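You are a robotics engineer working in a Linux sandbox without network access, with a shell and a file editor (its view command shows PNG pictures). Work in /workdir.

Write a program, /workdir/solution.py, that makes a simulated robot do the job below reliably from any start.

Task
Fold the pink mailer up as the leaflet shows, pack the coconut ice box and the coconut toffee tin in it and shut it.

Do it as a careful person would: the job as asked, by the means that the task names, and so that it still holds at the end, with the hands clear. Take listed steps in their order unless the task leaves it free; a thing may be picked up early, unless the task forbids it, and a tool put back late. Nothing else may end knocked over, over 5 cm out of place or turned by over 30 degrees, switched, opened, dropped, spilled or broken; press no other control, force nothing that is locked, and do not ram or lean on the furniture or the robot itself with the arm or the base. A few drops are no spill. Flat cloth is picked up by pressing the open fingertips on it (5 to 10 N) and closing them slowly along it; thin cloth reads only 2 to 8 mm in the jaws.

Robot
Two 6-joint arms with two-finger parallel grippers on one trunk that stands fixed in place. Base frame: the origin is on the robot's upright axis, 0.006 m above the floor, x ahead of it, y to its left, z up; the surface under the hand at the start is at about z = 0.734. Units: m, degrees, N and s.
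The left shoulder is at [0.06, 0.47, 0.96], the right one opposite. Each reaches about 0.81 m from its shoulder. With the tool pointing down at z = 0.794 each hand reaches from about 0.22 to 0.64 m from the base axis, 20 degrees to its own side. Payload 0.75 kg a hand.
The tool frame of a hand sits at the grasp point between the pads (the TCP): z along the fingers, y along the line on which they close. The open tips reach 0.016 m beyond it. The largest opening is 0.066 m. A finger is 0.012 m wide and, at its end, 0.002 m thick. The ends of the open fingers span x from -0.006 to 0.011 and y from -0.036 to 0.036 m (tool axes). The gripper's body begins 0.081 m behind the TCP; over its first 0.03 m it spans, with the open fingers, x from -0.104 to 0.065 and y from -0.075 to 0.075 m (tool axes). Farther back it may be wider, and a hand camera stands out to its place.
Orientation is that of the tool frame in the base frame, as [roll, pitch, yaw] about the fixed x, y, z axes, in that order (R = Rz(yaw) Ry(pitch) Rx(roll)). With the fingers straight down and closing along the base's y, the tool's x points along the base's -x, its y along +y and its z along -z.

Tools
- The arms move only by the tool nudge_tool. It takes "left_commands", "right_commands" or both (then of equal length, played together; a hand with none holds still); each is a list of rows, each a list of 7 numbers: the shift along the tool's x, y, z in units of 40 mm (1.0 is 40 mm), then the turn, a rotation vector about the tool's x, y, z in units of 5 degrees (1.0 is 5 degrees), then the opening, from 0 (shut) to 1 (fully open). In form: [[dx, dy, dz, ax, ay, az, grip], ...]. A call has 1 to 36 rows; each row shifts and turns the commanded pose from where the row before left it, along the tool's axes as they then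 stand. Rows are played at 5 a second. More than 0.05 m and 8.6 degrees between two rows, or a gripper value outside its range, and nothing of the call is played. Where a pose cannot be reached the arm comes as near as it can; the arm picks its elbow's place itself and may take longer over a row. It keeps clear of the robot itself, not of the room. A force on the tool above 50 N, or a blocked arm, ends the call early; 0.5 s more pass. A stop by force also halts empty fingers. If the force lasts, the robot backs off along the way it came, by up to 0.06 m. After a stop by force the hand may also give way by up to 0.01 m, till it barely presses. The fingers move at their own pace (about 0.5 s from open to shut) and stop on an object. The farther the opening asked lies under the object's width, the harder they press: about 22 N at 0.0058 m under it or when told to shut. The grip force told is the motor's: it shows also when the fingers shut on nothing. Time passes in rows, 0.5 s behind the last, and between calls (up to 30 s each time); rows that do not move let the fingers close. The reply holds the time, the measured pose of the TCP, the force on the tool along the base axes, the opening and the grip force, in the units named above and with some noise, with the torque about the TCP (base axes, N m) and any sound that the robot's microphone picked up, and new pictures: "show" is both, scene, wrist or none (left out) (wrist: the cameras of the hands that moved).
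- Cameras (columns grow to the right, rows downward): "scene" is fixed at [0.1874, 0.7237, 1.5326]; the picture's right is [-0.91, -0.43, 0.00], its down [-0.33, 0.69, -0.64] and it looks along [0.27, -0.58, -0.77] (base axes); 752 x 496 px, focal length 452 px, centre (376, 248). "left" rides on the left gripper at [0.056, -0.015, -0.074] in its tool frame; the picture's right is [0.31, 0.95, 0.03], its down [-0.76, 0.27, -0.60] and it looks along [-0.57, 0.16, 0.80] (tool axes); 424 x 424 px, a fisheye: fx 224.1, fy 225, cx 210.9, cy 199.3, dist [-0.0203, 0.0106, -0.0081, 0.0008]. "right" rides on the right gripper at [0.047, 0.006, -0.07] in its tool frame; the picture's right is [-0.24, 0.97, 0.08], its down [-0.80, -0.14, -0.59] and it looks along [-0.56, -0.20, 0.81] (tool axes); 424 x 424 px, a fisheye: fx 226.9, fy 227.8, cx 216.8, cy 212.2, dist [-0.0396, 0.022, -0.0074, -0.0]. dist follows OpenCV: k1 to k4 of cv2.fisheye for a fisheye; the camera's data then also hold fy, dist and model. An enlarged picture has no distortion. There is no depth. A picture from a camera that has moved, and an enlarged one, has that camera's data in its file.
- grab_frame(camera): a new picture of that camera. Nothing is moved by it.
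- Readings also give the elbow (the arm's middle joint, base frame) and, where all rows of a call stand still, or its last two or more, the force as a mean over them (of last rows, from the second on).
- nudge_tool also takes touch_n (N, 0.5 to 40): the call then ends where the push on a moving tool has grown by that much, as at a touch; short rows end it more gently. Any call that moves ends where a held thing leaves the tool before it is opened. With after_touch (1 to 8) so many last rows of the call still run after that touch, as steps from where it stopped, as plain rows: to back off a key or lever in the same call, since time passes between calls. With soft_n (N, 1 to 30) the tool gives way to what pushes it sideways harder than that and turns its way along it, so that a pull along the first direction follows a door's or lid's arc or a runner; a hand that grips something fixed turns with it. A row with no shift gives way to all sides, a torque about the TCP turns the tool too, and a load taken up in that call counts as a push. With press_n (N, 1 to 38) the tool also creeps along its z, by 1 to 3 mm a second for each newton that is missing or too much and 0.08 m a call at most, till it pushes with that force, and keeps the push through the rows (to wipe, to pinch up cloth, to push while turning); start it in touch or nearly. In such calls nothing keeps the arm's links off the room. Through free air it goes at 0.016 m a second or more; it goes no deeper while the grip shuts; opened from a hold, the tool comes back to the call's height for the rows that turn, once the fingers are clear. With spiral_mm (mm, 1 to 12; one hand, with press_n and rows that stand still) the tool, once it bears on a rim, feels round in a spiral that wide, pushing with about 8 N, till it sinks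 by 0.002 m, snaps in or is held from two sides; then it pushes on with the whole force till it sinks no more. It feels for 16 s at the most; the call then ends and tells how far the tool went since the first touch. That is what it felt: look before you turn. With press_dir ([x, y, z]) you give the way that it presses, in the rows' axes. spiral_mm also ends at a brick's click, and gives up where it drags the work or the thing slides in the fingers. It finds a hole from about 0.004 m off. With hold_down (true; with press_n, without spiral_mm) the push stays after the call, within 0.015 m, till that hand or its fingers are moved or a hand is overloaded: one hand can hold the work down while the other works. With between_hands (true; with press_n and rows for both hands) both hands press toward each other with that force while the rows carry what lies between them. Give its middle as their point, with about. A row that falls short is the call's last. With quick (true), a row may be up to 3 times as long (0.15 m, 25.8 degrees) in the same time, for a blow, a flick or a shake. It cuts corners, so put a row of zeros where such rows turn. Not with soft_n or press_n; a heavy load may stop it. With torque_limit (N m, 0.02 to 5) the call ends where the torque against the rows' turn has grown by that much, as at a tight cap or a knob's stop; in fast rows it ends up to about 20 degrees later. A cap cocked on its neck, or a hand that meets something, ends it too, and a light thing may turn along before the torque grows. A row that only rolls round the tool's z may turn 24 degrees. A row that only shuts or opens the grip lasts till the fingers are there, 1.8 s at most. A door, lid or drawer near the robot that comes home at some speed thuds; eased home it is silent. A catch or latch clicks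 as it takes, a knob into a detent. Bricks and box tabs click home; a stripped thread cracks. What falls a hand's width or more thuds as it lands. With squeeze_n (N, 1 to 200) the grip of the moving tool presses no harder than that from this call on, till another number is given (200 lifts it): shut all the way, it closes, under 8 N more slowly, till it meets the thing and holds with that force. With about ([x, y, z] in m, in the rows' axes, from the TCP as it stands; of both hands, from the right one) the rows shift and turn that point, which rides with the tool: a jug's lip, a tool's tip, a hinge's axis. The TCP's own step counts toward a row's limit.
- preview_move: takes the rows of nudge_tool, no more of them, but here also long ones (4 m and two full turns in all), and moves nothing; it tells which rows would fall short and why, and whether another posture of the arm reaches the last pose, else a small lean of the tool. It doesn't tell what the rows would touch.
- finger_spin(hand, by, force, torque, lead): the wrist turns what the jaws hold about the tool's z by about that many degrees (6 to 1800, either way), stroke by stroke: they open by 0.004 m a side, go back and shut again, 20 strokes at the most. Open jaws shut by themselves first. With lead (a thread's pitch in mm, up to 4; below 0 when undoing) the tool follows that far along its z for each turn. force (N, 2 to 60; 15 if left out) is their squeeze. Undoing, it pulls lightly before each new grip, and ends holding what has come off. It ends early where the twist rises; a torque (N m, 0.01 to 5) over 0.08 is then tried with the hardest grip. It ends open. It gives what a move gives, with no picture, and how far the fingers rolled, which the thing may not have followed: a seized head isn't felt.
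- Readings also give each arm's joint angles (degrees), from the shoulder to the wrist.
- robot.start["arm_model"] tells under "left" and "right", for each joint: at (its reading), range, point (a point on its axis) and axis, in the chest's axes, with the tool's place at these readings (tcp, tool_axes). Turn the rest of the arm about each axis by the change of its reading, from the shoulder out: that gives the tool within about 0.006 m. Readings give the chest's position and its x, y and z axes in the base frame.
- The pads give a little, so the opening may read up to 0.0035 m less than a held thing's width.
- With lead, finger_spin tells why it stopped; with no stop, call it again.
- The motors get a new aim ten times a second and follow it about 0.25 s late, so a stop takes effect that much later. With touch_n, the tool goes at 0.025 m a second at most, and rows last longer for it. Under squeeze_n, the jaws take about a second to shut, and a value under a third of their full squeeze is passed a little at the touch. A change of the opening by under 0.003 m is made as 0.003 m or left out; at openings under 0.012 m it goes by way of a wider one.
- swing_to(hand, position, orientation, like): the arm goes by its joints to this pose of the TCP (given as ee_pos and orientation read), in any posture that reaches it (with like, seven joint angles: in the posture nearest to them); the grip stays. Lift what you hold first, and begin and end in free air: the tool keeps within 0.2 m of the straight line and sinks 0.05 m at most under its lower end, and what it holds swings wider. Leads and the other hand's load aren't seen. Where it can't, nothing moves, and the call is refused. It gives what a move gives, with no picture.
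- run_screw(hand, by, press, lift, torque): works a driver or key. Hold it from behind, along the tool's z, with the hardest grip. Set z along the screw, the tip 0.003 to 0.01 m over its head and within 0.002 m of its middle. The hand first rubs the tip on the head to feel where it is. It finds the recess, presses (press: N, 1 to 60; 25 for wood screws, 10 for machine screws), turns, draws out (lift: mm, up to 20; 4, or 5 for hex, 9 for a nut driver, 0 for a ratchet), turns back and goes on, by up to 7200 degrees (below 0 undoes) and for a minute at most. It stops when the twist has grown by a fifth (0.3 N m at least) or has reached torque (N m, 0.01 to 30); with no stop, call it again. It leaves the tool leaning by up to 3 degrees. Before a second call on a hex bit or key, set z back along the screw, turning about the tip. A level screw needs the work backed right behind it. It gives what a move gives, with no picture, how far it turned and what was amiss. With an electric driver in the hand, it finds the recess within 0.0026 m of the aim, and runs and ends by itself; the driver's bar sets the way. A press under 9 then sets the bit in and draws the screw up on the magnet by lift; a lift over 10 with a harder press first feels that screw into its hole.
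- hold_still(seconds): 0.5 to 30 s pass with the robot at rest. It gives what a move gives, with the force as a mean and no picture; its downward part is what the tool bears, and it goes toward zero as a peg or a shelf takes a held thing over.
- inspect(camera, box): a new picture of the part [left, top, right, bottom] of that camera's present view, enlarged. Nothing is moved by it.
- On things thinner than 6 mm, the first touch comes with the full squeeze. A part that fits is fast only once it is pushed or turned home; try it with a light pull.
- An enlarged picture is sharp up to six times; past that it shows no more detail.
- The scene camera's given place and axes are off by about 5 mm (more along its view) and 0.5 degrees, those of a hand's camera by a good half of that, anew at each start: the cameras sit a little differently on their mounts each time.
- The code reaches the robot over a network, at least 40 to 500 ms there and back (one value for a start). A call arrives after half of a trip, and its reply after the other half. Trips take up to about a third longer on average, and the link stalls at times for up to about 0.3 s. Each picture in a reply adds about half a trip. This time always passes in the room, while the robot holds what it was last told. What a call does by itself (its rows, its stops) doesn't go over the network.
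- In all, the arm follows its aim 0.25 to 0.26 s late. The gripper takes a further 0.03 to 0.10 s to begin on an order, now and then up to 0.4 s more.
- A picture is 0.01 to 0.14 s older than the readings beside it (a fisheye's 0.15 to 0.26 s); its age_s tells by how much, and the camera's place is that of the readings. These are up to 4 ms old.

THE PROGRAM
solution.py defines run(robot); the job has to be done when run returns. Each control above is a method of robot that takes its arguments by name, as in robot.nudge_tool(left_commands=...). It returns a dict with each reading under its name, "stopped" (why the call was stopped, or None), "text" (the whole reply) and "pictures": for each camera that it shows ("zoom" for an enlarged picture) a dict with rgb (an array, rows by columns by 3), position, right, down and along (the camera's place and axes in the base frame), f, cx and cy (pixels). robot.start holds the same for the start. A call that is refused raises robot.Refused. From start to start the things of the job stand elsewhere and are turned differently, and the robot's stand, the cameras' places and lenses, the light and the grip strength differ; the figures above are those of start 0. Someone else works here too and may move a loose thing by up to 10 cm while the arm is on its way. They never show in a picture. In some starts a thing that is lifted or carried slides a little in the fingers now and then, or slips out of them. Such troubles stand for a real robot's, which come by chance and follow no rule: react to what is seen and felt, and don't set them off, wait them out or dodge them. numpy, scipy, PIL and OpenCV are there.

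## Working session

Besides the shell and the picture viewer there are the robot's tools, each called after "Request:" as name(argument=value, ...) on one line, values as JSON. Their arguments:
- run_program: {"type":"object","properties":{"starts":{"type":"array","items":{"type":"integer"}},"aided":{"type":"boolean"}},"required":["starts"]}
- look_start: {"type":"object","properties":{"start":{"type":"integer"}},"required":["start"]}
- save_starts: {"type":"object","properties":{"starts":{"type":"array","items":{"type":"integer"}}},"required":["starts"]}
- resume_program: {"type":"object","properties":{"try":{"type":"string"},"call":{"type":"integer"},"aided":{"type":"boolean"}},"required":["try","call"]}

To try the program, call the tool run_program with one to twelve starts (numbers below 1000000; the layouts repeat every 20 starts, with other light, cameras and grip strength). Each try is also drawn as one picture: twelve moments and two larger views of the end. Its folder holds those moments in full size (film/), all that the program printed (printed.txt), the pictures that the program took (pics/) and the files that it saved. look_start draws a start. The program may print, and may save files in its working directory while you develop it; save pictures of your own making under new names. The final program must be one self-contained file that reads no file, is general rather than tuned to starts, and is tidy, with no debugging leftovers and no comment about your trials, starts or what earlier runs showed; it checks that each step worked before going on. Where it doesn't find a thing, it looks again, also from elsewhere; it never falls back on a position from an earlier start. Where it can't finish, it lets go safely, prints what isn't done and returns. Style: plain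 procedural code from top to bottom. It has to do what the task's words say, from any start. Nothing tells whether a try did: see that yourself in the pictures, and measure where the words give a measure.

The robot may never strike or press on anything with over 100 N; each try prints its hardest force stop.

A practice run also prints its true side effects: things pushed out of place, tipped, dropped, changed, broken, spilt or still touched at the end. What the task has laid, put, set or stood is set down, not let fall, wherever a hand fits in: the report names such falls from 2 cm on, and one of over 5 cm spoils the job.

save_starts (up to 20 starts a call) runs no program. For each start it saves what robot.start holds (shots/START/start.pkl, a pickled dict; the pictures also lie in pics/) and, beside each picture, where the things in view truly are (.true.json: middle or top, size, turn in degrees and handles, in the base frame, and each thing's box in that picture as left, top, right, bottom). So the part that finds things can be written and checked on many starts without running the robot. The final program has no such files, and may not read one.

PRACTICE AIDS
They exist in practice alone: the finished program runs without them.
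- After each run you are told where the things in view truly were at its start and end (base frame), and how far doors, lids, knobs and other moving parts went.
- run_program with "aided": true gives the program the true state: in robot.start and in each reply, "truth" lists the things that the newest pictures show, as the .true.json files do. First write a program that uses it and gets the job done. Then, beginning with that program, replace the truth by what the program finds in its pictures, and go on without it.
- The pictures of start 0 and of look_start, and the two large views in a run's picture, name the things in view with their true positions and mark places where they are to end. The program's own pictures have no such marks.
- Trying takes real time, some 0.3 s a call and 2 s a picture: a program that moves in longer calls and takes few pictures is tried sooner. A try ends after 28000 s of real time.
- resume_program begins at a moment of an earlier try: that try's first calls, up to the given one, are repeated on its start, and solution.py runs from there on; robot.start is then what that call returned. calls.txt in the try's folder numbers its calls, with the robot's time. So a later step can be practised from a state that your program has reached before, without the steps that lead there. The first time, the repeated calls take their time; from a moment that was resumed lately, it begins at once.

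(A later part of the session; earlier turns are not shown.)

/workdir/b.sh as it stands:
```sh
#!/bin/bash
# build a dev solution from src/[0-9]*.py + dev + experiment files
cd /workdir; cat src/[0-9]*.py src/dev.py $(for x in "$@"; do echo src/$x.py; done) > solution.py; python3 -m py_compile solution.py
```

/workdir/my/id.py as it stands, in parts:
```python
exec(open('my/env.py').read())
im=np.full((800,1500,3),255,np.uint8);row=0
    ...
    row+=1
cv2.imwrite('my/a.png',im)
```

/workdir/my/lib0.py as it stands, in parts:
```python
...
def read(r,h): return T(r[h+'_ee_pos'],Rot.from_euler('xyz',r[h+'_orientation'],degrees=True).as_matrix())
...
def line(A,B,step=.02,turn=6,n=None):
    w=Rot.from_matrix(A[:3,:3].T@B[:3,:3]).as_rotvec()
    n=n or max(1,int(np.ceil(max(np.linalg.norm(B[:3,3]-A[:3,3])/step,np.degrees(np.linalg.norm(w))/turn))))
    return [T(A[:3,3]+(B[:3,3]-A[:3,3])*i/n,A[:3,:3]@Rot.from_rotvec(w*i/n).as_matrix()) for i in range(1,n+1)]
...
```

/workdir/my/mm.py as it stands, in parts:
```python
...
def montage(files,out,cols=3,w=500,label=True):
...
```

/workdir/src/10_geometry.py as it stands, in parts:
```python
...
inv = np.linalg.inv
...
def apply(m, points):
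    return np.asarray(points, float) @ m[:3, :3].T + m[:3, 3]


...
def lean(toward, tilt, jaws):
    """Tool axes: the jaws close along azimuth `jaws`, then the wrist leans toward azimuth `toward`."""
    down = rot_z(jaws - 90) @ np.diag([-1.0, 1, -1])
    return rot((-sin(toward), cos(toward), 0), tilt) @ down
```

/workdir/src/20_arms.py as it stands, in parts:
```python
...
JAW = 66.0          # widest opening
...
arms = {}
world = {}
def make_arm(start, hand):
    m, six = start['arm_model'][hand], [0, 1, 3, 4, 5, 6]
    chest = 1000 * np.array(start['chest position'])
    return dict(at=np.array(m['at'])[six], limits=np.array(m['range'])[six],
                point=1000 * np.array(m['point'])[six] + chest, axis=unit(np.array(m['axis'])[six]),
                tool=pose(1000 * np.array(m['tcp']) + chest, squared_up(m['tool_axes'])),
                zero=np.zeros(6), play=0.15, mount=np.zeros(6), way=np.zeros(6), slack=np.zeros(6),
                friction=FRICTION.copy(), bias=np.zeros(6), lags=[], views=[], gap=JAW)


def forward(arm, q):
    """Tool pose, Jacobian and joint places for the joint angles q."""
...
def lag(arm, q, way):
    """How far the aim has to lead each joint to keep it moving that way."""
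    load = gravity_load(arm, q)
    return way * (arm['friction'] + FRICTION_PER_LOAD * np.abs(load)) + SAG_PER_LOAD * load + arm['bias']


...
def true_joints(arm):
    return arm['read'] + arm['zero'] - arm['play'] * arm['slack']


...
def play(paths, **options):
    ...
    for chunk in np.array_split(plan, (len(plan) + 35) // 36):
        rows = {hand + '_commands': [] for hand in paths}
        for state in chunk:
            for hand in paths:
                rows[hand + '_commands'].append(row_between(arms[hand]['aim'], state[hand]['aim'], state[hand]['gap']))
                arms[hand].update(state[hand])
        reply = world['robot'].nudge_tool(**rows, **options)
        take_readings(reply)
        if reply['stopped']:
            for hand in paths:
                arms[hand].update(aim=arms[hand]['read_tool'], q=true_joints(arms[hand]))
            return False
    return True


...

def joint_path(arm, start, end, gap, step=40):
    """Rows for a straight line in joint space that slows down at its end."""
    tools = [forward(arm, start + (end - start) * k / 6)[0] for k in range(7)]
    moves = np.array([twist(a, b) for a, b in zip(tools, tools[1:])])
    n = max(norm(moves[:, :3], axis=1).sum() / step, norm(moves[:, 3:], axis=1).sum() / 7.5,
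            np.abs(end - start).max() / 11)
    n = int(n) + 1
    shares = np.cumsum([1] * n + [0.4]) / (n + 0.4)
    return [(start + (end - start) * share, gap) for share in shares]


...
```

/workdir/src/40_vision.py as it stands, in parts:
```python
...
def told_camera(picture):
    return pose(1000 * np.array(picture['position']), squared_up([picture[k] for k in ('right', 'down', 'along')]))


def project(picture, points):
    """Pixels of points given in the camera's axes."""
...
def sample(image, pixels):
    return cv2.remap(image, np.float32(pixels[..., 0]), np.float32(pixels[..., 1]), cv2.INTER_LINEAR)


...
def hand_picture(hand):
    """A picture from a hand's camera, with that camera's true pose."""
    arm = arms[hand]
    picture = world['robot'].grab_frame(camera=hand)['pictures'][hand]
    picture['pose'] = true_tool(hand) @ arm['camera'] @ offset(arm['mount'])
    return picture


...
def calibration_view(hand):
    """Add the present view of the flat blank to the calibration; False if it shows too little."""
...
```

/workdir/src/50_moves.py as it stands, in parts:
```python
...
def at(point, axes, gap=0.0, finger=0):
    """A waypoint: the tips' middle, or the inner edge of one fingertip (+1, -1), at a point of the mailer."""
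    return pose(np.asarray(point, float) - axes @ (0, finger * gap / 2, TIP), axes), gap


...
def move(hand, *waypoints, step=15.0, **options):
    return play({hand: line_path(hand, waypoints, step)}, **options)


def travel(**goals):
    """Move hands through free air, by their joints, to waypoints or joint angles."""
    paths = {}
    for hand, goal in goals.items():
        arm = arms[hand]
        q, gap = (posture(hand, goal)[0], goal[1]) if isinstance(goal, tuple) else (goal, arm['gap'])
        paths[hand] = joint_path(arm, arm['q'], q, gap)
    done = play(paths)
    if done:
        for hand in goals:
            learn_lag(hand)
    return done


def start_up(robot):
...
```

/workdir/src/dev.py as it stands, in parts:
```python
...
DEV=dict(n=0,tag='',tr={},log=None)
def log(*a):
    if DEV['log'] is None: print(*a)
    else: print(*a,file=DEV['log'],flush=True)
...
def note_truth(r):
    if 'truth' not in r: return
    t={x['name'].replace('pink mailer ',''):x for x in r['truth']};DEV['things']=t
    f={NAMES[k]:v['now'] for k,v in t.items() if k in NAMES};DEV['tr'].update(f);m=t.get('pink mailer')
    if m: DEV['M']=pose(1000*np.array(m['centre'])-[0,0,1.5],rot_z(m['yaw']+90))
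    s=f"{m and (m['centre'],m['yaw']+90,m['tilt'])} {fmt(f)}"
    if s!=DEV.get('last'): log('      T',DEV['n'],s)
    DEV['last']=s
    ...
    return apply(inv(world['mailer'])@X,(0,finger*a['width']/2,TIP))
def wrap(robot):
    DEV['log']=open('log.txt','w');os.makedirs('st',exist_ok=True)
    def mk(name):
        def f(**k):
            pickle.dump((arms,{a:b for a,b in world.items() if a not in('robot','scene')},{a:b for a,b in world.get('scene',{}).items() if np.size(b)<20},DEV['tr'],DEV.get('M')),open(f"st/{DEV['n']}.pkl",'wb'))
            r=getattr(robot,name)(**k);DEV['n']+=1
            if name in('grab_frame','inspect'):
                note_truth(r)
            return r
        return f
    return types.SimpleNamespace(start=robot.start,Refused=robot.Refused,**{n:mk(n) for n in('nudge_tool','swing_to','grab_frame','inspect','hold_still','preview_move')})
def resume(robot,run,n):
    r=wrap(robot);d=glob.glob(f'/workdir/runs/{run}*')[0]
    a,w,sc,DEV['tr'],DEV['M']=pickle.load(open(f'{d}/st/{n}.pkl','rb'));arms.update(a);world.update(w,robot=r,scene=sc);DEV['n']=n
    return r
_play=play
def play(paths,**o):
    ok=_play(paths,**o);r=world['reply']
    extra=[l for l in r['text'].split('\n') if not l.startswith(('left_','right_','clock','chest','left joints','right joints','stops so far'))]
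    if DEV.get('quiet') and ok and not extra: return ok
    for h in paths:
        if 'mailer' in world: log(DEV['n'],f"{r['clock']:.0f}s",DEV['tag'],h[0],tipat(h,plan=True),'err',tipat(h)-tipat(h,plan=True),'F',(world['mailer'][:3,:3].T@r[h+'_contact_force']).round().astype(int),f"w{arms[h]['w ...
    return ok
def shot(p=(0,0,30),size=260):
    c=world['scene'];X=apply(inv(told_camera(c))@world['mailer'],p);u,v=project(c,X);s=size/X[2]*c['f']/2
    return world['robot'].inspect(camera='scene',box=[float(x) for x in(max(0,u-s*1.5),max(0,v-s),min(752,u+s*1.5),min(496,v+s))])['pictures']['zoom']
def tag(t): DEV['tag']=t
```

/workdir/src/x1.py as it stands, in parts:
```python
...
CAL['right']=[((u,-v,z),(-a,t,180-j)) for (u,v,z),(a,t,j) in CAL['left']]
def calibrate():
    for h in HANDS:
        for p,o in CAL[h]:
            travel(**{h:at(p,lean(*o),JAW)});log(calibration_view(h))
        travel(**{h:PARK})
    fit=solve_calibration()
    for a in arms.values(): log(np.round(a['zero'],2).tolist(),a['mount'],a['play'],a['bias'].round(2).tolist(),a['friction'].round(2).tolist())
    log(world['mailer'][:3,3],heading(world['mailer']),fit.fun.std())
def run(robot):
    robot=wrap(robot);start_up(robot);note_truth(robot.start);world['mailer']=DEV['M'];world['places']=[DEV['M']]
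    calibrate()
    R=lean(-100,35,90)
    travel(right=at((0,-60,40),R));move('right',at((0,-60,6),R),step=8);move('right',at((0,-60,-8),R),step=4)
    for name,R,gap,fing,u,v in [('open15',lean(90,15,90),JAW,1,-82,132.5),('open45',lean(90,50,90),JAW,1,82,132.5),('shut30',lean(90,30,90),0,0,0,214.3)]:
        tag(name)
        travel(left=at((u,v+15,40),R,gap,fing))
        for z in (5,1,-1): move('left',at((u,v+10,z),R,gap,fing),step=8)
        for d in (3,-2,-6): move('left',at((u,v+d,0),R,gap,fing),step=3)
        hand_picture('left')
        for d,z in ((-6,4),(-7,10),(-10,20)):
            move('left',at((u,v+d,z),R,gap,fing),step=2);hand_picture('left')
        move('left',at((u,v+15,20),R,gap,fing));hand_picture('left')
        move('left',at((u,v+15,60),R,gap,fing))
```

```bash
cd /workdir && cat runs/006*/log.txt | grep -v True| cut -c1-220
```

```text
      T 2 ([0.323, 0.063, 0.733], 5.0, 0) 
3 6s  l [ 20.  40. 120.] err [ 1.8 -0.3 -0.3] F [-1  5  1] w66.1 [50 23 97  8 52 50] 
5 9s  l [60. 20. 70.] err [-0.3  0.2  1. ] F [ 0 -1  3] w66.1 [ 62  31 103 -52  37  77] 
7 13s  l [ 0. 70. 60.] err [-1.9  0.2  0.5] F [-3  4  2] w66.1 [38 39 91 32 72 67] 
9 17s  l [40.   0.1 70. ] err [-0.7 -1.5  0.5] F [-5 10  1] w66.1 [ 57  66  31 -10 109 -10] 
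11 20s  l [  0. -20. 130.] err [-1.   0.4 -1.8] F [ 3 -5 -1] w66.1 [ 59  20 103  -3  32 -34] 
13 26s  l [30. 60. 60.] err [0.7 0.1 1.2] F [-2  5  1] w66.1 [ 62  36  91 -27  63 141] 
15 30s  l [20. 20. 60.] err [ 0.6  0.6 -0.8] F [ 3 -4 -3] w66.1 [ 48  25 114  44  19  14] 
17 33s  l [ 49.2 364.9 265.8] err [-2.   1.6  1.8] F [ 4 -1  1] w66.1 [  8 -16 116   0  78   8] 
18 37s  r [ 20. -40. 120.] err [-2.2  1.3  0.6] F [-5 -7  0] w66.1 [58 44 60  7 68 51] 
20 39s  r [ 60. -20.  70.] err [ 1.2 -0.2  1.3] F [1 2 2] w66.1 [ 67  48  70 -39  46  56] 
22 43s  r [  0. -70.  60.] err [ 2.3 -2.7  0.7] F [-9 -8  1] w66.1 [48 61 44 31 92 78] 
24 48s  r [39.6 -0.7 70.1] err [ 2.  -0.1 -2.8] F [3 4 1] w66.1 [ 64  65  29 -11  81 -13] 
26 50s  r [ -0.  20. 130.] err [-1.7 -0.9 -0.3] F [ 5  7 -2] w66.1 [ 65  39  70   0  46 -40] 
28 56s  r [ 30. -60.  60.] err [0.3 1.1 1.1] F [-2 -4  1] w66.1 [ 67  58  48 -25  81 128] 
30 60s  r [ 20. -20.  60.] err [-0.2 -0.6 -1.2] F [ 4  7 -3] w66.1 [56 41 83 27 32 31] 
32 64s  r [ -25.9 -493.2  265.8] err [ 2.5  0.5 -4.3] F [5 1 1] w66.1 [  8 -14 115   0  77   8] 
[-1.17, 0.17, 0.23, 2.27, -0.11, -3.15] [ 0.2  0.5  2.1 -0.1 -0.3  0.8] -0.0496702533071775 [0.01, 0.04, -0.09, 0.05, 0.08, 0.05] [0.17, 0.61, 0.37, 0.2, 0.26, 0.15]
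[0.46, 0.05, -0.2, -1.26, 0.09, 0.44] [ 1.3 -0.4 -3.8 -0.2 -0.2  0. ] 0.020301528562290165 [-0.04, 0.02, -0.05, -0.01, 0.09, -0.05] [0.11, 0.65, 0.44, 0.17, 0.28, 0.18]
[323.5  61.  730.9] 5.207198531652033 1.016395730593644
33 68s  r [  0. -60.  40.] err [-1.9  0.3  0. ] F [-3 -4  2] w0.0 [ 53  36 100  57  21  -1] 
34 70s  r [  0. -60.   6.] err [-1.2  1.8 -0.7] F [-3 -3  4] w0.0 [ 53  42  99  66  20 -11] 
35 71s  r [  0. -60.  -8.] err [ 2.7  7.4 12.8] F [-7 -8 16] w0.0 [ 53  42  98  71  19 -16] 
36 74s open15 l [-82.  115.6  48.5] err [ 1.   0.1 -0.2] F [ 0 -1  2] w66.1 [ 57  14 132  17  22  47] 
37 76s open15 l [-82.  110.6  13.5] err [ 0.  -0.5  4.3] F [-1  2  3] w66.1 [ 58  20 131  22  17  42] ["left hand out of reach, approached as far as the arm can: row 5 (row 5: the arm would meet the robot's body; short b
38 77s open15 l [-82.  110.6   9.5] err [ 0.  -0.6  8.3] F [0 3 4] w66.1 [ 58  20 131  22  17  43] ["left hand out of reach, approached as far as the arm can: row 1 (row 1: the arm would meet the robot's body; short by 0
39 78s open15 l [-82.  110.6   7.5] err [ 0.  -0.6 10.3] F [-1  3  2] w66.1 [ 58  20 131  22  17  43] 
40 79s open15 l [-82.  103.6   8.5] err [-0.8  0.9 10.5] F [-2  4  2] w66.1 [ 58  20 130  21  17  44] 
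41 80s open15 l [-82.   98.6   8.5] err [-0.6  1.1 10.3] F [-2  4  1] w66.1 [ 59  21 129  20  18  45] 
42 81s open15 l [-82.   94.6   8.5] err [-0.3  0.8 10.5] F [-1  3  2] w66.1 [ 59  21 129  20  18  46] 
44 82s open15 l [-82.   94.6  12.5] err [-1.7  0.9 11.1] F [-2  0 -3] w66.1 [ 59  20 128  18  19  47] 
46 84s open15 l [-82.   93.6  18.5] err [-0.1 -1.9 11.7] F [ 0  0 -5] w66.1 [ 59  20 127  18  21  48] 
48 86s open15 l [-82.   90.6  28.5] err [-1.1 -0.7 10.7] F [ 1 -2 -3] w66.1 [ 59  18 127  16  22  50] 
50 88s open15 l [-82.  115.6  28.5] err [-1.4 -2.2 10.9] F [ 2 -4 -3] w66.1 [ 58  16 132  19  20  46] 
52 90s open15 l [-82.  115.6  68.5] err [ 0.2 -1.7 10.6] F [ 1 -1 -2] w66.1 [ 57   9 131  13  28  52] 
53 92s open45 l [ 82.  126.3  65.3] err [-1.7  0.5  9.4] F [-3  1  3] w66.1 [ 21  26 124  84  44 -46] 
54 94s open45 l [ 82.  121.3  30.3] err [-0.7  0.9  9.8] F [-3  2  3] w66.1 [ 21  32 122  89  44 -52] 
55 95s open45 l [ 82.  121.3  26.3] err [-0.8  0.6  9.5] F [-2  1  3] w66.1 [ 21  33 122  90  44 -54] 
56 96s open45 l [ 82.  121.3  24.3] err [-0.2  0.2  9.8] F [-3  2  2] w66.1 [ 21  33 122  90  44 -54] 
57 97s open45 l [ 82.  114.3  25.3] err [-0.3  0.9  9.8] F [-2  3  4] w66.1 [ 22  33 121  90  44 -53] 
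58 98s open45 l [ 82.  109.3  25.3] err [-0.2  0.5  9.1] F [-3  2  4] w66.1 [ 23  34 121  91  43 -53] 
59 99s open45 l [ 82.  105.3  25.3] err [-1.5  0.8  9.1] F [-3  3  3] w66.1 [ 24  34 120  91  43 -53] 
61 101s open45 l [ 82.  105.3  29.3] err [-2.2  0.6  9.4] F [ 5 -1 -3] w66.1 [ 24  33 121  91  43 -52] 
63 102s open45 l [ 82.  104.3  35.3] err [-1.9  1.3  9. ] F [ 2 -1 -4] w66.1 [ 24  32 121  90  43 -51] 
65 104s open45 l [ 82.  101.3  45.3] err [-3.   1.   8.1] F [ 0  0 -4] w66.1 [ 24  30 121  88  42 -48] 
67 106s open45 l [ 82.  126.3  45.3] err [-0.  -0.3 11. ] F [ 4 -2 -4] w66.1 [ 21  29 123  87  44 -50] 
69 107s open45 l [ 82.  126.3  85.3] err [ 0.   0.6 11.5] F [ 3 -2 -4] w66.1 [ 20  22 123  80  45 -41] 
70 109s shut30 l [  0.  229.3  40. ] err [ 1.6 -1.2 11.5] F [ 4 -1 -4] w0.0 [ 19  12 143  66  30 -36] 
71 111s shut30 l [  0.  224.3   5. ] err [-1.2  1.6  8.8] F [-2  2  3] w0.0 [ 20  20 143  81  27 -52] 
72 112s shut30 l [  0.  224.3   1. ] err [-0.7  0.7  8.9] F [-2  2  3] w0.0 [ 20  21 143  83  27 -54] 
73 113s shut30 l [  0.  224.3  -1. ] err [-0.8  0.6  9. ] F [-3  1  3] w0.0 [ 20  22 143  83  27 -54] 
74 114s shut30 l [ -0.  217.3  -0. ] err [ 2.6  0.4 10.1] F [ 0  0 -3] w0.0 [ 21  22 142  85  27 -54] 
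75 115s shut30 l [ -0.  212.3  -0. ] err [-0.2  0.4  8.3] F [-2  1  3] w0.0 [ 22  22 142  85  26 -53] 
76 116s shut30 l [ -0.  208.3  -0. ] err [-0.2  1.5  8.9] F [-2  2  2] w0.0 [ 23  22 141  84  26 -52] 
78 117s shut30 l [ -0.  208.3   4. ] err [-2.4  2.3  8.6] F [ 2 -1 -4] w0.0 [ 23  21 141  81  26 -49] 
80 119s shut30 l [ -0.  207.3  10. ] err [-1.1  1.7  7.7] F [ 3  0 -4] w0.0 [ 23  20 141  80  26 -48] 
82 121s shut30 l [ -0.  204.3  20. ] err [-1.2  1.8  7.6] F [ 0  1 -4] w0.0 [ 24  18 141  76  27 -42] 
84 123s shut30 l [  0.  229.3  20. ] err [ 0.1 -0.6  8.2] F [ 3 -2 -4] w0.0 [ 19  17 143  74  28 -45] 
86 124s shut30 l [ -0.  229.3  60. ] err [0.3 0.8 8.6] F [-1  1 -3] w0.0 [ 19   8 143  59  32 -27] 
```

```bash
cd /workdir && grep -m2 "out of reach" runs/006*/log.txt | cut -c100-; cat > my/env.py <<'E'
import glob,sys,json
for _f in sorted(glob.glob('/workdir/src/[0-9]*.py'))+['/workdir/src/dev.py']: exec(compile(open(_f).read(),_f,'exec'))
sys.path.insert(0,'/workdir/my');from mm import montage
def load_start(i):
    s=pickle.load(open(f'/workdir/shots/{i}/start.pkl','rb'));T={}
    for c in ['scene','left','right']:
        for t in json.load(open(f'/workdir/shots/{i}/pics/000_{c}.true.json'))['things']: T[t['name']]=t
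    return s,T
def load_pic(f):
    p=json.load(open(f[:-4]+'.json'));p['rgb']=cv2.imread(f)[:,:,::-1].copy();return p
E
cat > my/t.py <<'E'
exec(open('my/env.py').read())
# plate front edge, picked in three scene pictures
pts={14:[(480,200),(477,480)],6:[(268,80),(150,400)],9:[(142,135),(335,490)],12:[(147,143),(500,470)],8:[(625,125),(497,490)],13:[(537,133),(445,490)],2:[(262,143),(180,490)]}
A=[];b=[]
for i,P in pts.items():
    c=load_start(i)[0]['pictures']['scene']
    for u,v in P:
        d=c['along']+c['right']*(u-c['cx'])/c['f']+c['down']*(v-c['cy'])/c['f'];o=c['position']
        A.append([1,-d[0]/d[2]]);b.append(o[0]-o[2]*d[0]/d[2])
x=np.linalg.lstsq(np.array(A),np.array(b),rcond=None)[0];print(x*1000,(A@x-b)*1000, (np.array(b)-np.array(A)[:,1]*.833)*1000)
ims=[]
for i in range(20):
    s,T=load_start(i);c=s['pictures']['scene'];z=T['pink mailer']['centre'][2]*1000
    xs=np.arange(900,50,-3.);ys=np.arange(650,-550,-3.)
    X=np.stack(np.broadcast_arrays(xs[:,None],ys[None],z),-1)
    im=sample(c['rgb'][:,:,::-1].copy(),project(c,apply(inv(told_camera(c)),X)))
    for y in(470,-470): cv2.circle(im,(int((650-y)/3),int((900-60)/3)),200,(255,255,0),1)
    for x in (200,400,600,800): cv2.line(im,(0,int((900-x)/3)),(400,int((900-x)/3)),(0,255,0),1)
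    cv2.putText(im,str(i),(4,20),0,.7,(0,255,255),2);ims.append(im)
montage(ims,'my/a.png',4,400)
E
python3 my/t.py
```

```text
2] ["left hand out of reach, approached as far as the arm can: row 5 (row 5: the arm would meet the robot's body; short by 0.005 m and 0.0 degrees)"]
["left hand out of reach, approached as far as the arm can: row 1 (row 1: the arm would meet the robot's body; short by 0.005 m and 0.0 degrees)"]
[180.7 846.1] [-12.6 -20.2  20.1  -0.8   7.1   3.5   7.3 -10.5   9.9  11.1  -8.1   3.3  -0.4  -9.6] [191.  198.8 154.  175.3 175.1 178.7 179.5 197.7 172.1 171.  190.  178.5 176.7 186.1]
```

View /workdir/my/a.png

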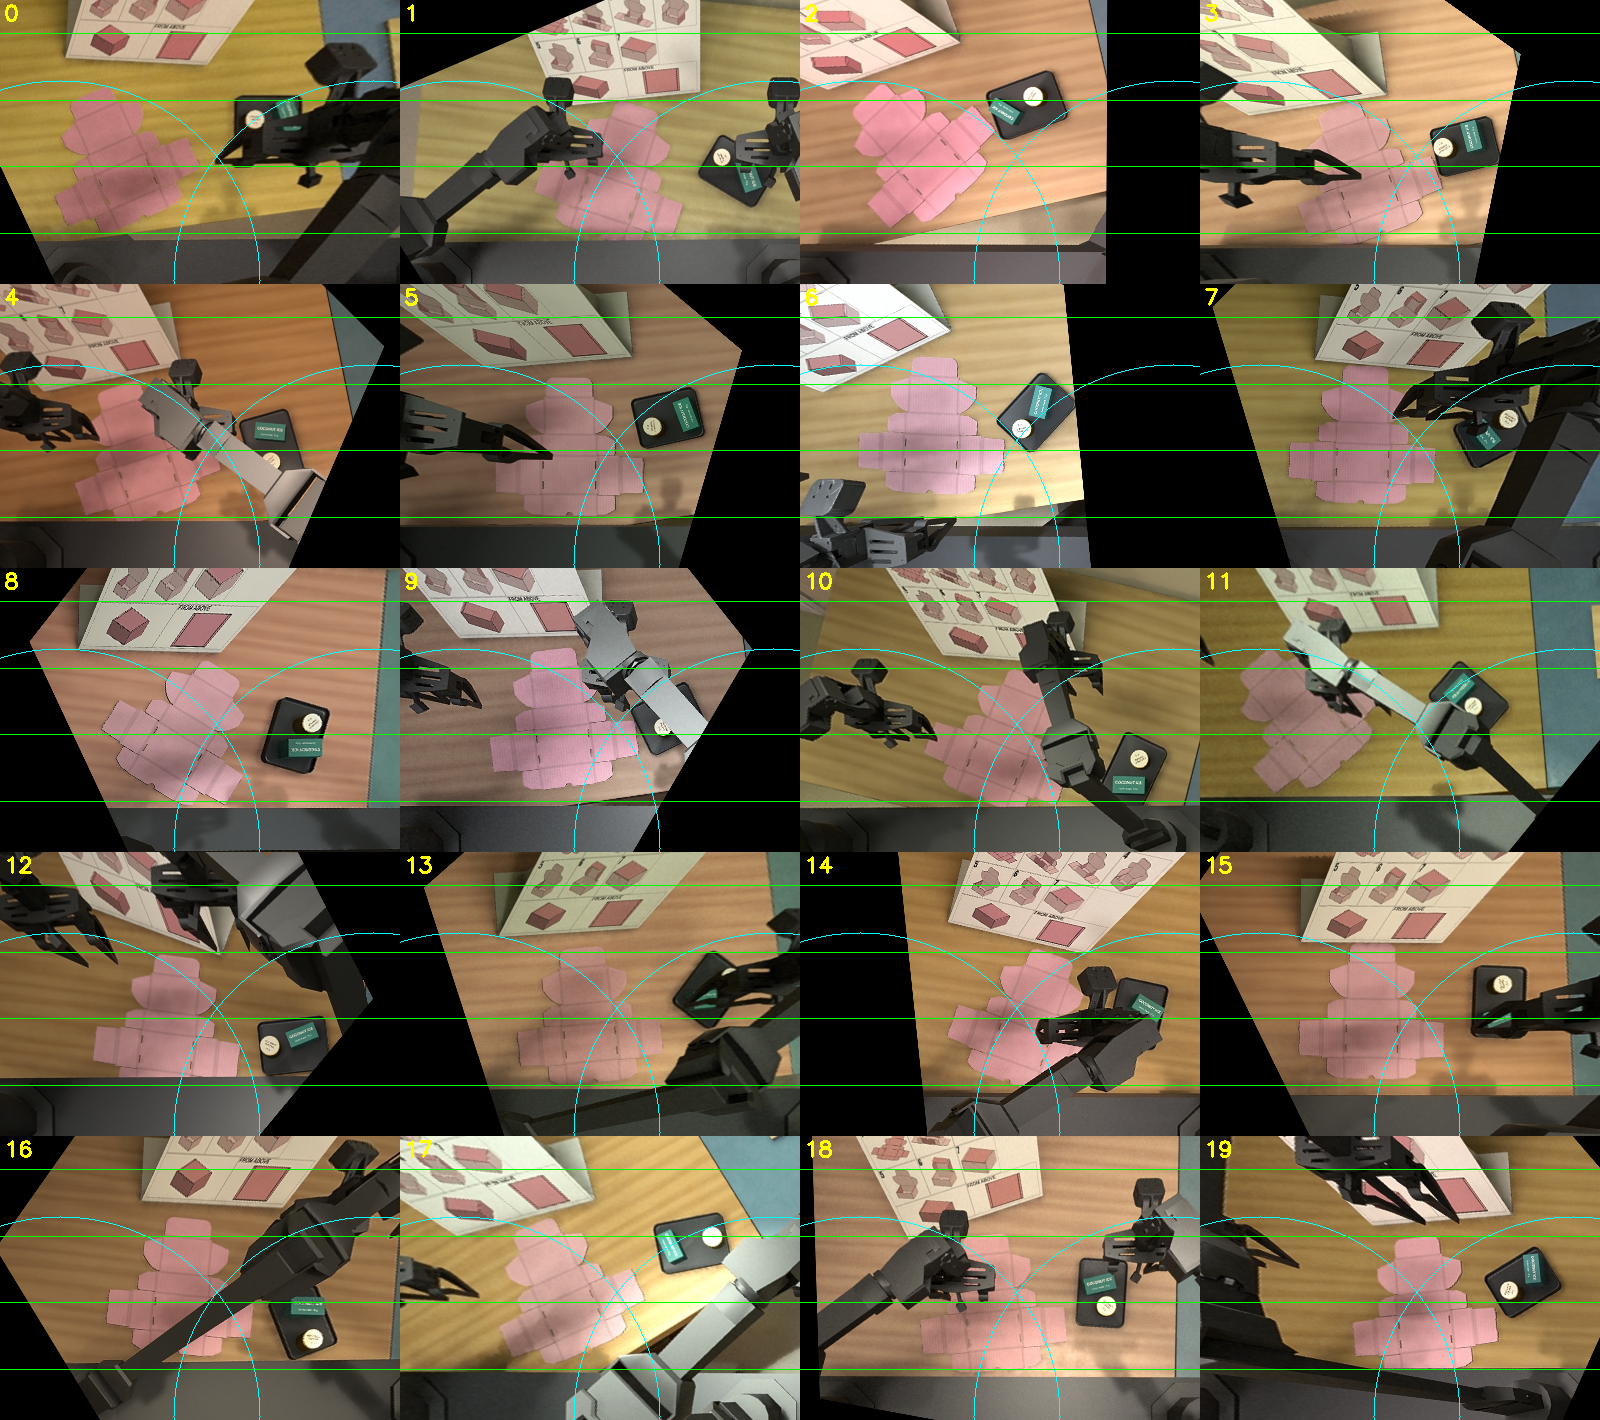

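```bash
cd /workdir && python3 - <<'E'
p='src/20_arms.py';s=open(p).read()
s=s.replace("""        if reply['stopped']:
            for hand in paths:
                arms[hand].update(aim=arms[hand]['read_tool'], q=true_joints(arms[hand]))
            return False
    return True
""","""        short = [hand for hand in paths if hand + ' hand out of reach' in reply['text']]
        for hand in paths if reply['stopped'] else short:
            arm = arms[hand]
            ahead = 0 if reply['stopped'] else lag(arm, arm['read'], arm['way'])
            arm.update(aim=forward(arm, arm['read'] + ahead)[0], q=true_joints(arm))
        if reply['stopped'] or short:
            return False
    return True
""");open(p,'w').write(s)
E
cat > src/x2.py <<'E'
def run(robot):
    robot=resume(robot,'006',35)
    for name,R,gap,fing,u,v in [('open15',lean(90,15,90),JAW,1,82,132.5),('open50',lean(90,50,90),JAW,1,186,126.5),('shut30',lean(90,30,90),0,0,0,214.3)]:
        tag(name)
        travel(left=at((u,v+15,40),R,gap,fing))
        for z in (5,1,-1): move('left',at((u,v+10,z),R,gap,fing),step=8)
        for d in (3,-2,-6): move('left',at((u,v+d,0),R,gap,fing),step=3)
        hand_picture('left')
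        for d,z in ((-6,4),(-7,10),(-10,20)):
            move('left',at((u,v+d,z),R,gap,fing),step=2);hand_picture('left')
        move('left',at((u,v+15,20),R,gap,fing));hand_picture('left')
        move('left',at((u,v+15,60),R,gap,fing))
E
./b.sh x2
```

```text
(no output)
```

Request:
resume_program(try="006_start18", call=35, aided=true)

```text
start 18: the program ran to its end; ended at 124 s after 51 calls; force stops 0; side effects: gift is still touched; picture: runs/007_start18/film.png
truly, at the start (base frame, m): pink mailer middle [0.323, 0.063, 0.733], turned -85.0 degrees; coconut ice box middle [0.456, -0.249, 0.745], turned -77.0 degrees; pink mailer inside top [0.327, 0.063, 0.734], turned -85.0 degrees; coconut toffee tin middle [0.392, -0.268, 0.745], turned -129.0 degrees; black sweets tray middle [0.434, -0.258, 0.737], turned -94.0 degrees; pink mailer back wall middle [0.411, 0.071, 0.733], turned to -0.0 degrees (shut 90.0, open 0.0); pink mailer left outer wall middle [0.312, 0.177, 0.733], turned to -0.0 degrees (shut 90.0, open 0.0); pink mailer left back ear middle [0.399, 0.175, 0.733], turned to 0.0 degrees (shut 90.0, open 0.0); pink mailer front wall middle [0.236, 0.054, 0.733], turned to 0.0 degrees (shut 90.0, open 0.0); pink mailer left wall top middle [0.309, 0.212, 0.733], turned to 0.0 degrees (shut 90.0, open 0.0); pink mailer left front ear middle [0.227, 0.159, 0.733], turned to -0.0 degrees (shut 90.0, open 0.0); pink mailer left inner wall middle [0.306, 0.246, 0.733], turned to 0.0 degrees (shut 90.0, open 0.0); pink mailer right inner wall middle [0.34, -0.121, 0.733], turned to 0.0 degrees (shut 90.0, open 0.0); pink mailer right outer wall middle [0.334, -0.052, 0.733], turned to -0.0 degrees (shut 90.0,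 open 0.0); pink mailer right back ear middle [0.419, -0.034, 0.733], turned to 0.0 degrees (shut 90.0, open 0.0); pink mailer lid middle [0.497, 0.079, 0.733], turned to -0.0 degrees (shut 90.0, open 0.0)
truly, at the end (base frame, m): pink mailer middle [0.323, 0.063, 0.733], turned -85.0 degrees; coconut ice box middle [0.456, -0.249, 0.745], turned -77.0 degrees; pink mailer inside top [0.327, 0.063, 0.734], turned -85.0 degrees; coconut toffee tin middle [0.392, -0.268, 0.745], turned -129.0 degrees; pink mailer right outer wall middle [0.334, -0.051, 0.733], turned to 0.0 degrees (shut 90.0, open 0.0); pink mailer right wall top middle [0.338, -0.086, 0.733], turned to -0.0 degrees (shut 90.0, open 0.0); pink mailer right back ear middle [0.42, -0.033, 0.733], turned to 0.0 degrees (shut 90.0, open 0.0); pink mailer right front ear middle [0.247, -0.05, 0.733], turned to 0.0 degrees (shut 90.0, open 0.0); pink mailer back wall middle [0.411, 0.071, 0.733], turned to 0.0 degrees (shut 90.0, open 0.0); pink mailer front wall middle [0.236, 0.055, 0.733], turned to 0.0 degrees (shut 90.0, open 0.0); pink mailer right inner wall middle [0.341, -0.12, 0.733], turned to -0.0 degrees (shut 90.0, open 0.0); pink mailer left outer wall middle [0.312, 0.177, 0.733], turned to -0.0 degrees (shut 90.0, open 0.0); pink mailer right lid wing middle [0.506, -0.015, 0.733], turned to 0.0 degrees (shut 90.0, open 0.0); pink mailer lid middle [0.497, 0.08, 0.733], turned to -0.0 degrees (shut 90.0, open 0.0); pink mailer left back ear middle [0.399, 0.176, 0.733], turned to -0.0 degrees (shut 90.0, open 0.0); pink mailer left front ear middle [0.227, 0.159, 0.733], turned to -0.0 degrees (shut 90.0, open 0.0)
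truly, parts that move: pink mailer back wall turns from 90 (shut) to 0 (open) degrees: -0 at the start, -0 to -0 on the way, 0 at the end; pink mailer left outer wall turns from 90 (shut) to 0 (open) degrees: -0 at the start, -0 to -0 on the way, -0 at the end; pink mailer left back ear turns from 90 (shut) to 0 (open) degrees: 0 at the start, 0 to 0 on the way, -0 at the end; pink mailer front wall turns from 90 (shut) to 0 (open) degrees: 0 at the start, 0 to 0 on the way, 0 at the end; pink mailer left wall top turns from 90 (shut) to 0 (open) degrees: 0 at the start, 0 to 0 on the way, 0 at the end; pink mailer left front ear turns from 90 (shut) to 0 (open) degrees: -0 at the start, -0 to -0 on the way, -0 at the end; pink mailer left inner wall turns from 90 (shut) to 0 (open) degrees: 0 at the start, 0 to 0 on the way, 0 at the end; pink mailer right inner wall turns from 90 (shut) to 0 (open) degrees: 0 at the start, 0 to 0 on the way, -0 at the end
```

```bash
cd /workdir && ls runs | tail -1; cat runs/007*/log.txt | grep -v True| cut -c1-220
```

```text
007_start18
36 73s open15 l [ 82.  115.6  48.5] err [128.9 236.  230.1] F [-6  1 -3] w66.1 [ 6 14 77 -1 85  6] 
37 75s open15 l [ 82.  110.6  13.5] err [121.4 262.1 205.1] F [ 5 -2  2] w66.1 [ 4 15 88 -3 75  9] 
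38 76s open15 l [ 82.  110.6   9.5] err [120.9 263.4 204.7] F [ 4 -1  1] w66.1 [ 4 15 89 -3 74  9] 
39 76s open15 l [ 82.  110.6   7.5] err [121.5 264.2 206.3] F [3 0 1] w66.1 [ 4 15 89 -3 74  9] 
40 78s open15 l [ 82.  103.6   8.5] err [112.2 266.1 203.9] F [ 0  0 -1] w66.1 [ 4 15 90 -2 76  8] 
41 79s open15 l [82.  98.6  8.5] err [111.5 266.6 203.9] F [0 0 0] w66.1 [ 5 15 90 -2 76  8] 
42 80s open15 l [82.  94.6  8.5] err [110.8 266.4 203.8] F [2 0 0] w66.1 [ 5 15 90 -2 76  9] 
      T 43 ([0.323, 0.063, 0.733], 5.0, 0) 
44 81s open15 l [82.  94.6 12.5] err [119.8 246.6 222.9] F [-3  0 -3] w66.1 [ 6 15 85  1 78  9] 
46 83s open15 l [82.  93.6 18.5] err [117.9 248.  217.1] F [ 1  1 -1] w66.1 [ 7 15 85  0 78  9] 
48 85s open15 l [82.  90.6 28.5] err [113.9 247.3 208.1] F [ 1  0 -4] w66.1 [ 7 15 85  0 80 10] 
50 86s open15 l [ 82.  115.6  28.5] err [101.4 205.3 219.1] F [ 6 -2  2] w66.1 [10 10 89  1 77  8] 
52 88s open15 l [ 82.  115.6  68.5] err [ 80.4 212.1 206.5] F [ 1  0 -3] w66.1 [10  9 86  0 86  7] 
53 90s open50 l [186.  120.3  65.3] err [ 67.7 211.7 197.9] F [-8  0 -1] w66.1 [-6 32 59 29 98 -2] 
54 92s open50 l [186.  115.3  30.3] err [ 78.7 295.1 179.3] F [0 0 2] w66.1 [-12  32  67  22  88  -1] 
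55 93s open50 l [186.  115.3  26.3] err [ 78.7 295.8 178.2] F [-4 -1  0] w66.1 [-12  32  67  22  88  -1] 
56 94s open50 l [186.  115.3  24.3] err [ 78.9 296.3 179.8] F [-2  0  0] w66.1 [-12  32  67  22  88  -1] 
57 95s open50 l [186.  108.3  25.3] err [ 78.4 301.9 174.9] F [2 0 2] w66.1 [-12  32  68  22  87  -7] 
58 96s open50 l [186.  103.3  25.3] err [ 79.4 302.  173. ] F [1 0 2] w66.1 [-11  32  68  22  86  -7] 
59 97s open50 l [186.   99.3  25.3] err [ 77.7 302.9 170.1] F [2 1 1] w66.1 [-11  32  69  22  86  -7] 
61 99s open50 l [186.   99.3  29.3] err [131.8 256.8 221.1] F [-9  0 -1] w66.1 [-8 36 54 29 87 -2] 
63 101s open50 l [186.   98.3  35.3] err [133.7 255.3 222. ] F [-10  -1  -2] w66.1 [-8 36 52 28 88 -1] 
65 103s open50 l [186.   95.3  45.3] err [130.4 253.3 210.3] F [5 0 2] w66.1 [-7 36 52 29 88  0] 
67 104s open50 l [186.  120.3  45.3] err [ 75.6 193.  191.7] F [ 5 -1 -1] w66.1 [-3 30 67 28 86 -1] 
69 106s open50 l [186.  120.3  85.3] err [ 74.8 184.3 187.6] F [ 1  1 -3] w66.1 [-2 29 62 29 91 -3] 
70 108s shut30 l [  0.  229.3  40. ] err [137.  277.1 241.6] F [5 2 3] w0.0 [-22   2  94   8  84 -15] 
71 110s shut30 l [  0.  224.3   5. ] err [ 52.1 378.3 245. ] F [3 1 1] w0.0 [-32  -6 109  -8  75 -20] 
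72 111s shut30 l [  0.  224.3   1. ] err [ 50.8 379.7 248. ] F [2 1 2] w0.0 [-32  -6 110  -9  75 -20] 
73 112s shut30 l [  0.  224.3  -1. ] err [ 49.9 380.4 248.9] F [2 1 1] w0.0 [-32  -6 110  -9  75 -20] 
74 113s shut30 l [ -0.  217.3  -0. ] err [ 48.3 387.9 244.6] F [3 1 1] w0.0 [-32  -6 111 -10  74 -25] 
75 114s shut30 l [ -0.  212.3  -0. ] err [ 53.8 386.7 243.7] F [4 1 1] w0.0 [-31  -6 111  -9  74 -25] 
76 116s shut30 l [ -0.  208.3  -0. ] err [ 54.8 388.4 242. ] F [4 1 0] w0.0 [-30  -6 111  -9  73 -24] 
78 117s shut30 l [ -0.  208.3   4. ] err [ 55.2 387.1 237.8] F [1 2 0] w0.0 [-30  -6 111  -9  73 -20] 
80 119s shut30 l [ -0.  207.3  10. ] err [ 58.1 383.9 231.1] F [2 2 0] w0.0 [-30  -6 111  -8  73 -20] 
82 121s shut30 l [ -0.  204.3  20. ] err [ 56.  377.2 223.2] F [ 0  0 -3] w0.0 [-29  -7 111  -7  75 -19] 
84 122s shut30 l [  0.  229.3  20. ] err [ 30.5 343.8 226.6] F [ 3  2 -2] w0.0 [-29 -10 114  -7  78 -23] 
86 124s shut30 l [ -0.  229.3  60. ] err [ 34.  324.9 208.1] F [ 1  1 -3] w0.0 [-29 -12 111  -3  82 -29] 
```

```bash
cd /workdir && python3 - <<'E'
p='src/dev.py';s=open(p).read()
a=s.index("            pickle.dump((arms");b=s.index("\n",a)
line=s[a:b].strip()
s=s[:a]+"            if name not in('nudge_tool','swing_to'): snap()"+s[b:]
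s=s.replace("def wrap(robot):","def snap():\n    if DEV['log']: "+line+"\ndef wrap(robot):").replace("    ok=_play(paths,**o);","    snap();ok=_play(paths,**o);")
open(p,'w').write(s)
p='src/50_moves.py';s=open(p).read()
s=s.replace("def travel(**goals):","def travel(ease=(0.4,), **goals):").replace("joint_path(arm, arm['q'], q, gap)","joint_path(arm, arm['q'], q, gap, ease)")
open(p,'w').write(s)
p='src/20_arms.py';s=open(p).read()
s=s.replace("def joint_path(arm, start, end, gap, step=40):","def joint_path(arm, start, end, gap, ease, step=40):").replace("np.cumsum([1] * n + [0.4]) / (n + 0.4)","np.cumsum([1] * n + list(ease)) / (n + sum(ease))")
open(p,'w').write(s)
p='src/x1.py';s=open(p).read()
s=s[:s.index("def run(")].replace("travel(**{h:at(p,lean(*o),JAW)});log(calibration_view(h))","travel((.7,.4,.2,.1,.05),**{h:at(p,lean(*o),JAW)});calibration_view(h)").replace("def calibrate():","def calibrate():\n    DEV['quiet']=1").replace("    fit=solve","    DEV['quiet']=0;fit=solve")
open('src/xc.py','w').write(s)
p='src/x2.py';s=open(p).read()
s=s.replace("    robot=resume(robot,'006',35)\n","""    robot=wrap(robot);start_up(robot);note_truth(robot.start);world['mailer']=DEV['M'];world['places']=[DEV['M']]
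    calibrate()
    R=lean(-100,35,90)
    travel(right=at((0,-60,40),R));move('right',at((0,-60,6),R),step=8);move('right',at((0,-60,-8),R),step=4)
""");open(p,'w').write(s)
E
./b.sh xc x2
cat > L <<'E'
#!/bin/bash
# show the log of the newest run
d=$(ls -d /workdir/runs/* | tail -1); echo $d; cut -c1-${W:-200} $d/log.txt | tail -n ${1:-200}
E
chmod +x L
```

```text
(no output)
```

Request:
run_program(starts=[18], aided=true)

```text
start 18: the program ran to its end; ended at 135 s after 86 calls; force stops 0; side effects: gift is still touched; picture: runs/008_start18/film.png
truly, at the start (base frame, m): pink mailer middle [0.323, 0.063, 0.733], turned -85.0 degrees; coconut ice box middle [0.456, -0.249, 0.745], turned -77.0 degrees; pink mailer inside top [0.327, 0.063, 0.734], turned -85.0 degrees; coconut toffee tin middle [0.392, -0.268, 0.745], turned -129.0 degrees; black sweets tray middle [0.434, -0.258, 0.737], turned -94.0 degrees; pink mailer back wall middle [0.411, 0.071, 0.733], turned to -0.0 degrees (shut 90.0, open 0.0); pink mailer left outer wall middle [0.312, 0.177, 0.733], turned to -0.0 degrees (shut 90.0, open 0.0); pink mailer left back ear middle [0.399, 0.175, 0.733], turned to 0.0 degrees (shut 90.0, open 0.0); pink mailer front wall middle [0.236, 0.054, 0.733], turned to 0.0 degrees (shut 90.0, open 0.0); pink mailer left wall top middle [0.309, 0.212, 0.733], turned to 0.0 degrees (shut 90.0, open 0.0); pink mailer left front ear middle [0.227, 0.159, 0.733], turned to -0.0 degrees (shut 90.0, open 0.0); pink mailer left inner wall middle [0.306, 0.246, 0.733], turned to 0.0 degrees (shut 90.0, open 0.0); pink mailer right inner wall middle [0.34, -0.121, 0.733], turned to 0.0 degrees (shut 90.0, open 0.0); pink mailer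 right outer wall middle [0.334, -0.052, 0.733], turned to -0.0 degrees (shut 90.0, open 0.0); pink mailer right back ear middle [0.419, -0.034, 0.733], turned to 0.0 degrees (shut 90.0, open 0.0); pink mailer lid middle [0.497, 0.079, 0.733], turned to -0.0 degrees (shut 90.0, open 0.0)
truly, at the end (base frame, m): pink mailer middle [0.324, 0.063, 0.733], turned -85.0 degrees; coconut ice box middle [0.456, -0.249, 0.745], turned -77.0 degrees; pink mailer inside top [0.328, 0.063, 0.734], turned -85.0 degrees; coconut toffee tin middle [0.392, -0.268, 0.745], turned -129.0 degrees; pink mailer right outer wall middle [0.334, -0.052, 0.733], turned to 0.0 degrees (shut 90.0, open 0.0); pink mailer left inner wall middle [0.308, 0.246, 0.733], turned to 0.6 degrees (shut 90.0, open 0.0); pink mailer right wall top middle [0.337, -0.087, 0.733], turned to -0.0 degrees (shut 90.0, open 0.0); pink mailer right back ear middle [0.419, -0.034, 0.733], turned to 0.0 degrees (shut 90.0, open 0.0); pink mailer right front ear middle [0.247, -0.049, 0.733], turned to 0.0 degrees (shut 90.0, open 0.0); pink mailer front wall middle [0.237, 0.055, 0.733], turned to 0.0 degrees (shut 90.0, open 0.0); pink mailer back wall middle [0.412, 0.07, 0.733], turned to 0.1 degrees (shut 90.0, open 0.0); pink mailer left wall top middle [0.311, 0.212, 0.733], turned to 0.5 degrees (shut 90.0, open 0.0); pink mailer right inner wall middle [0.34, -0.121, 0.733], turned to -0.0 degrees (shut 90.0, open 0.0); pink mailer left outer wall middle [0.314, 0.177, 0.733], turned to -0.0 degrees (shut 90.0, open 0.0); pink mailer left front ear middle [0.228, 0.16, 0.733], turned to 0.0 degrees (shut 90.0, open 0.0); pink mailer left back ear middle [0.401, 0.175, 0.734], turned to 2.8 degrees (shut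 90.0, open 0.0)
truly, parts that move: pink mailer back wall turns from 90 (shut) to 0 (open) degrees: -0 at the start, -0 to 0.6 on the way, 0.1 at the end; pink mailer left outer wall turns from 90 (shut) to 0 (open) degrees: -0 at the start, -0 to 1.4 on the way, -0 at the end; pink mailer left back ear turns from 90 (shut) to 0 (open) degrees: 0 at the start, 0 to 18.3 on the way, 2.8 at the end; pink mailer front wall turns from 90 (shut) to 0 (open) degrees: 0 at the start, 0 to 0 on the way, 0 at the end; pink mailer left wall top turns from 90 (shut) to 0 (open) degrees: 0 at the start, 0 to 1.1 on the way, 0.5 at the end; pink mailer left front ear turns from 90 (shut) to 0 (open) degrees: -0 at the start, -0 to -0 on the way, 0 at the end; pink mailer left inner wall turns from 90 (shut) to 0 (open) degrees: 0 at the start, 0 to 1 on the way, 0.6 at the end; pink mailer right inner wall turns from 90 (shut) to 0 (open) degrees: 0 at the start, 0 to 0 on the way, -0 at the end
```

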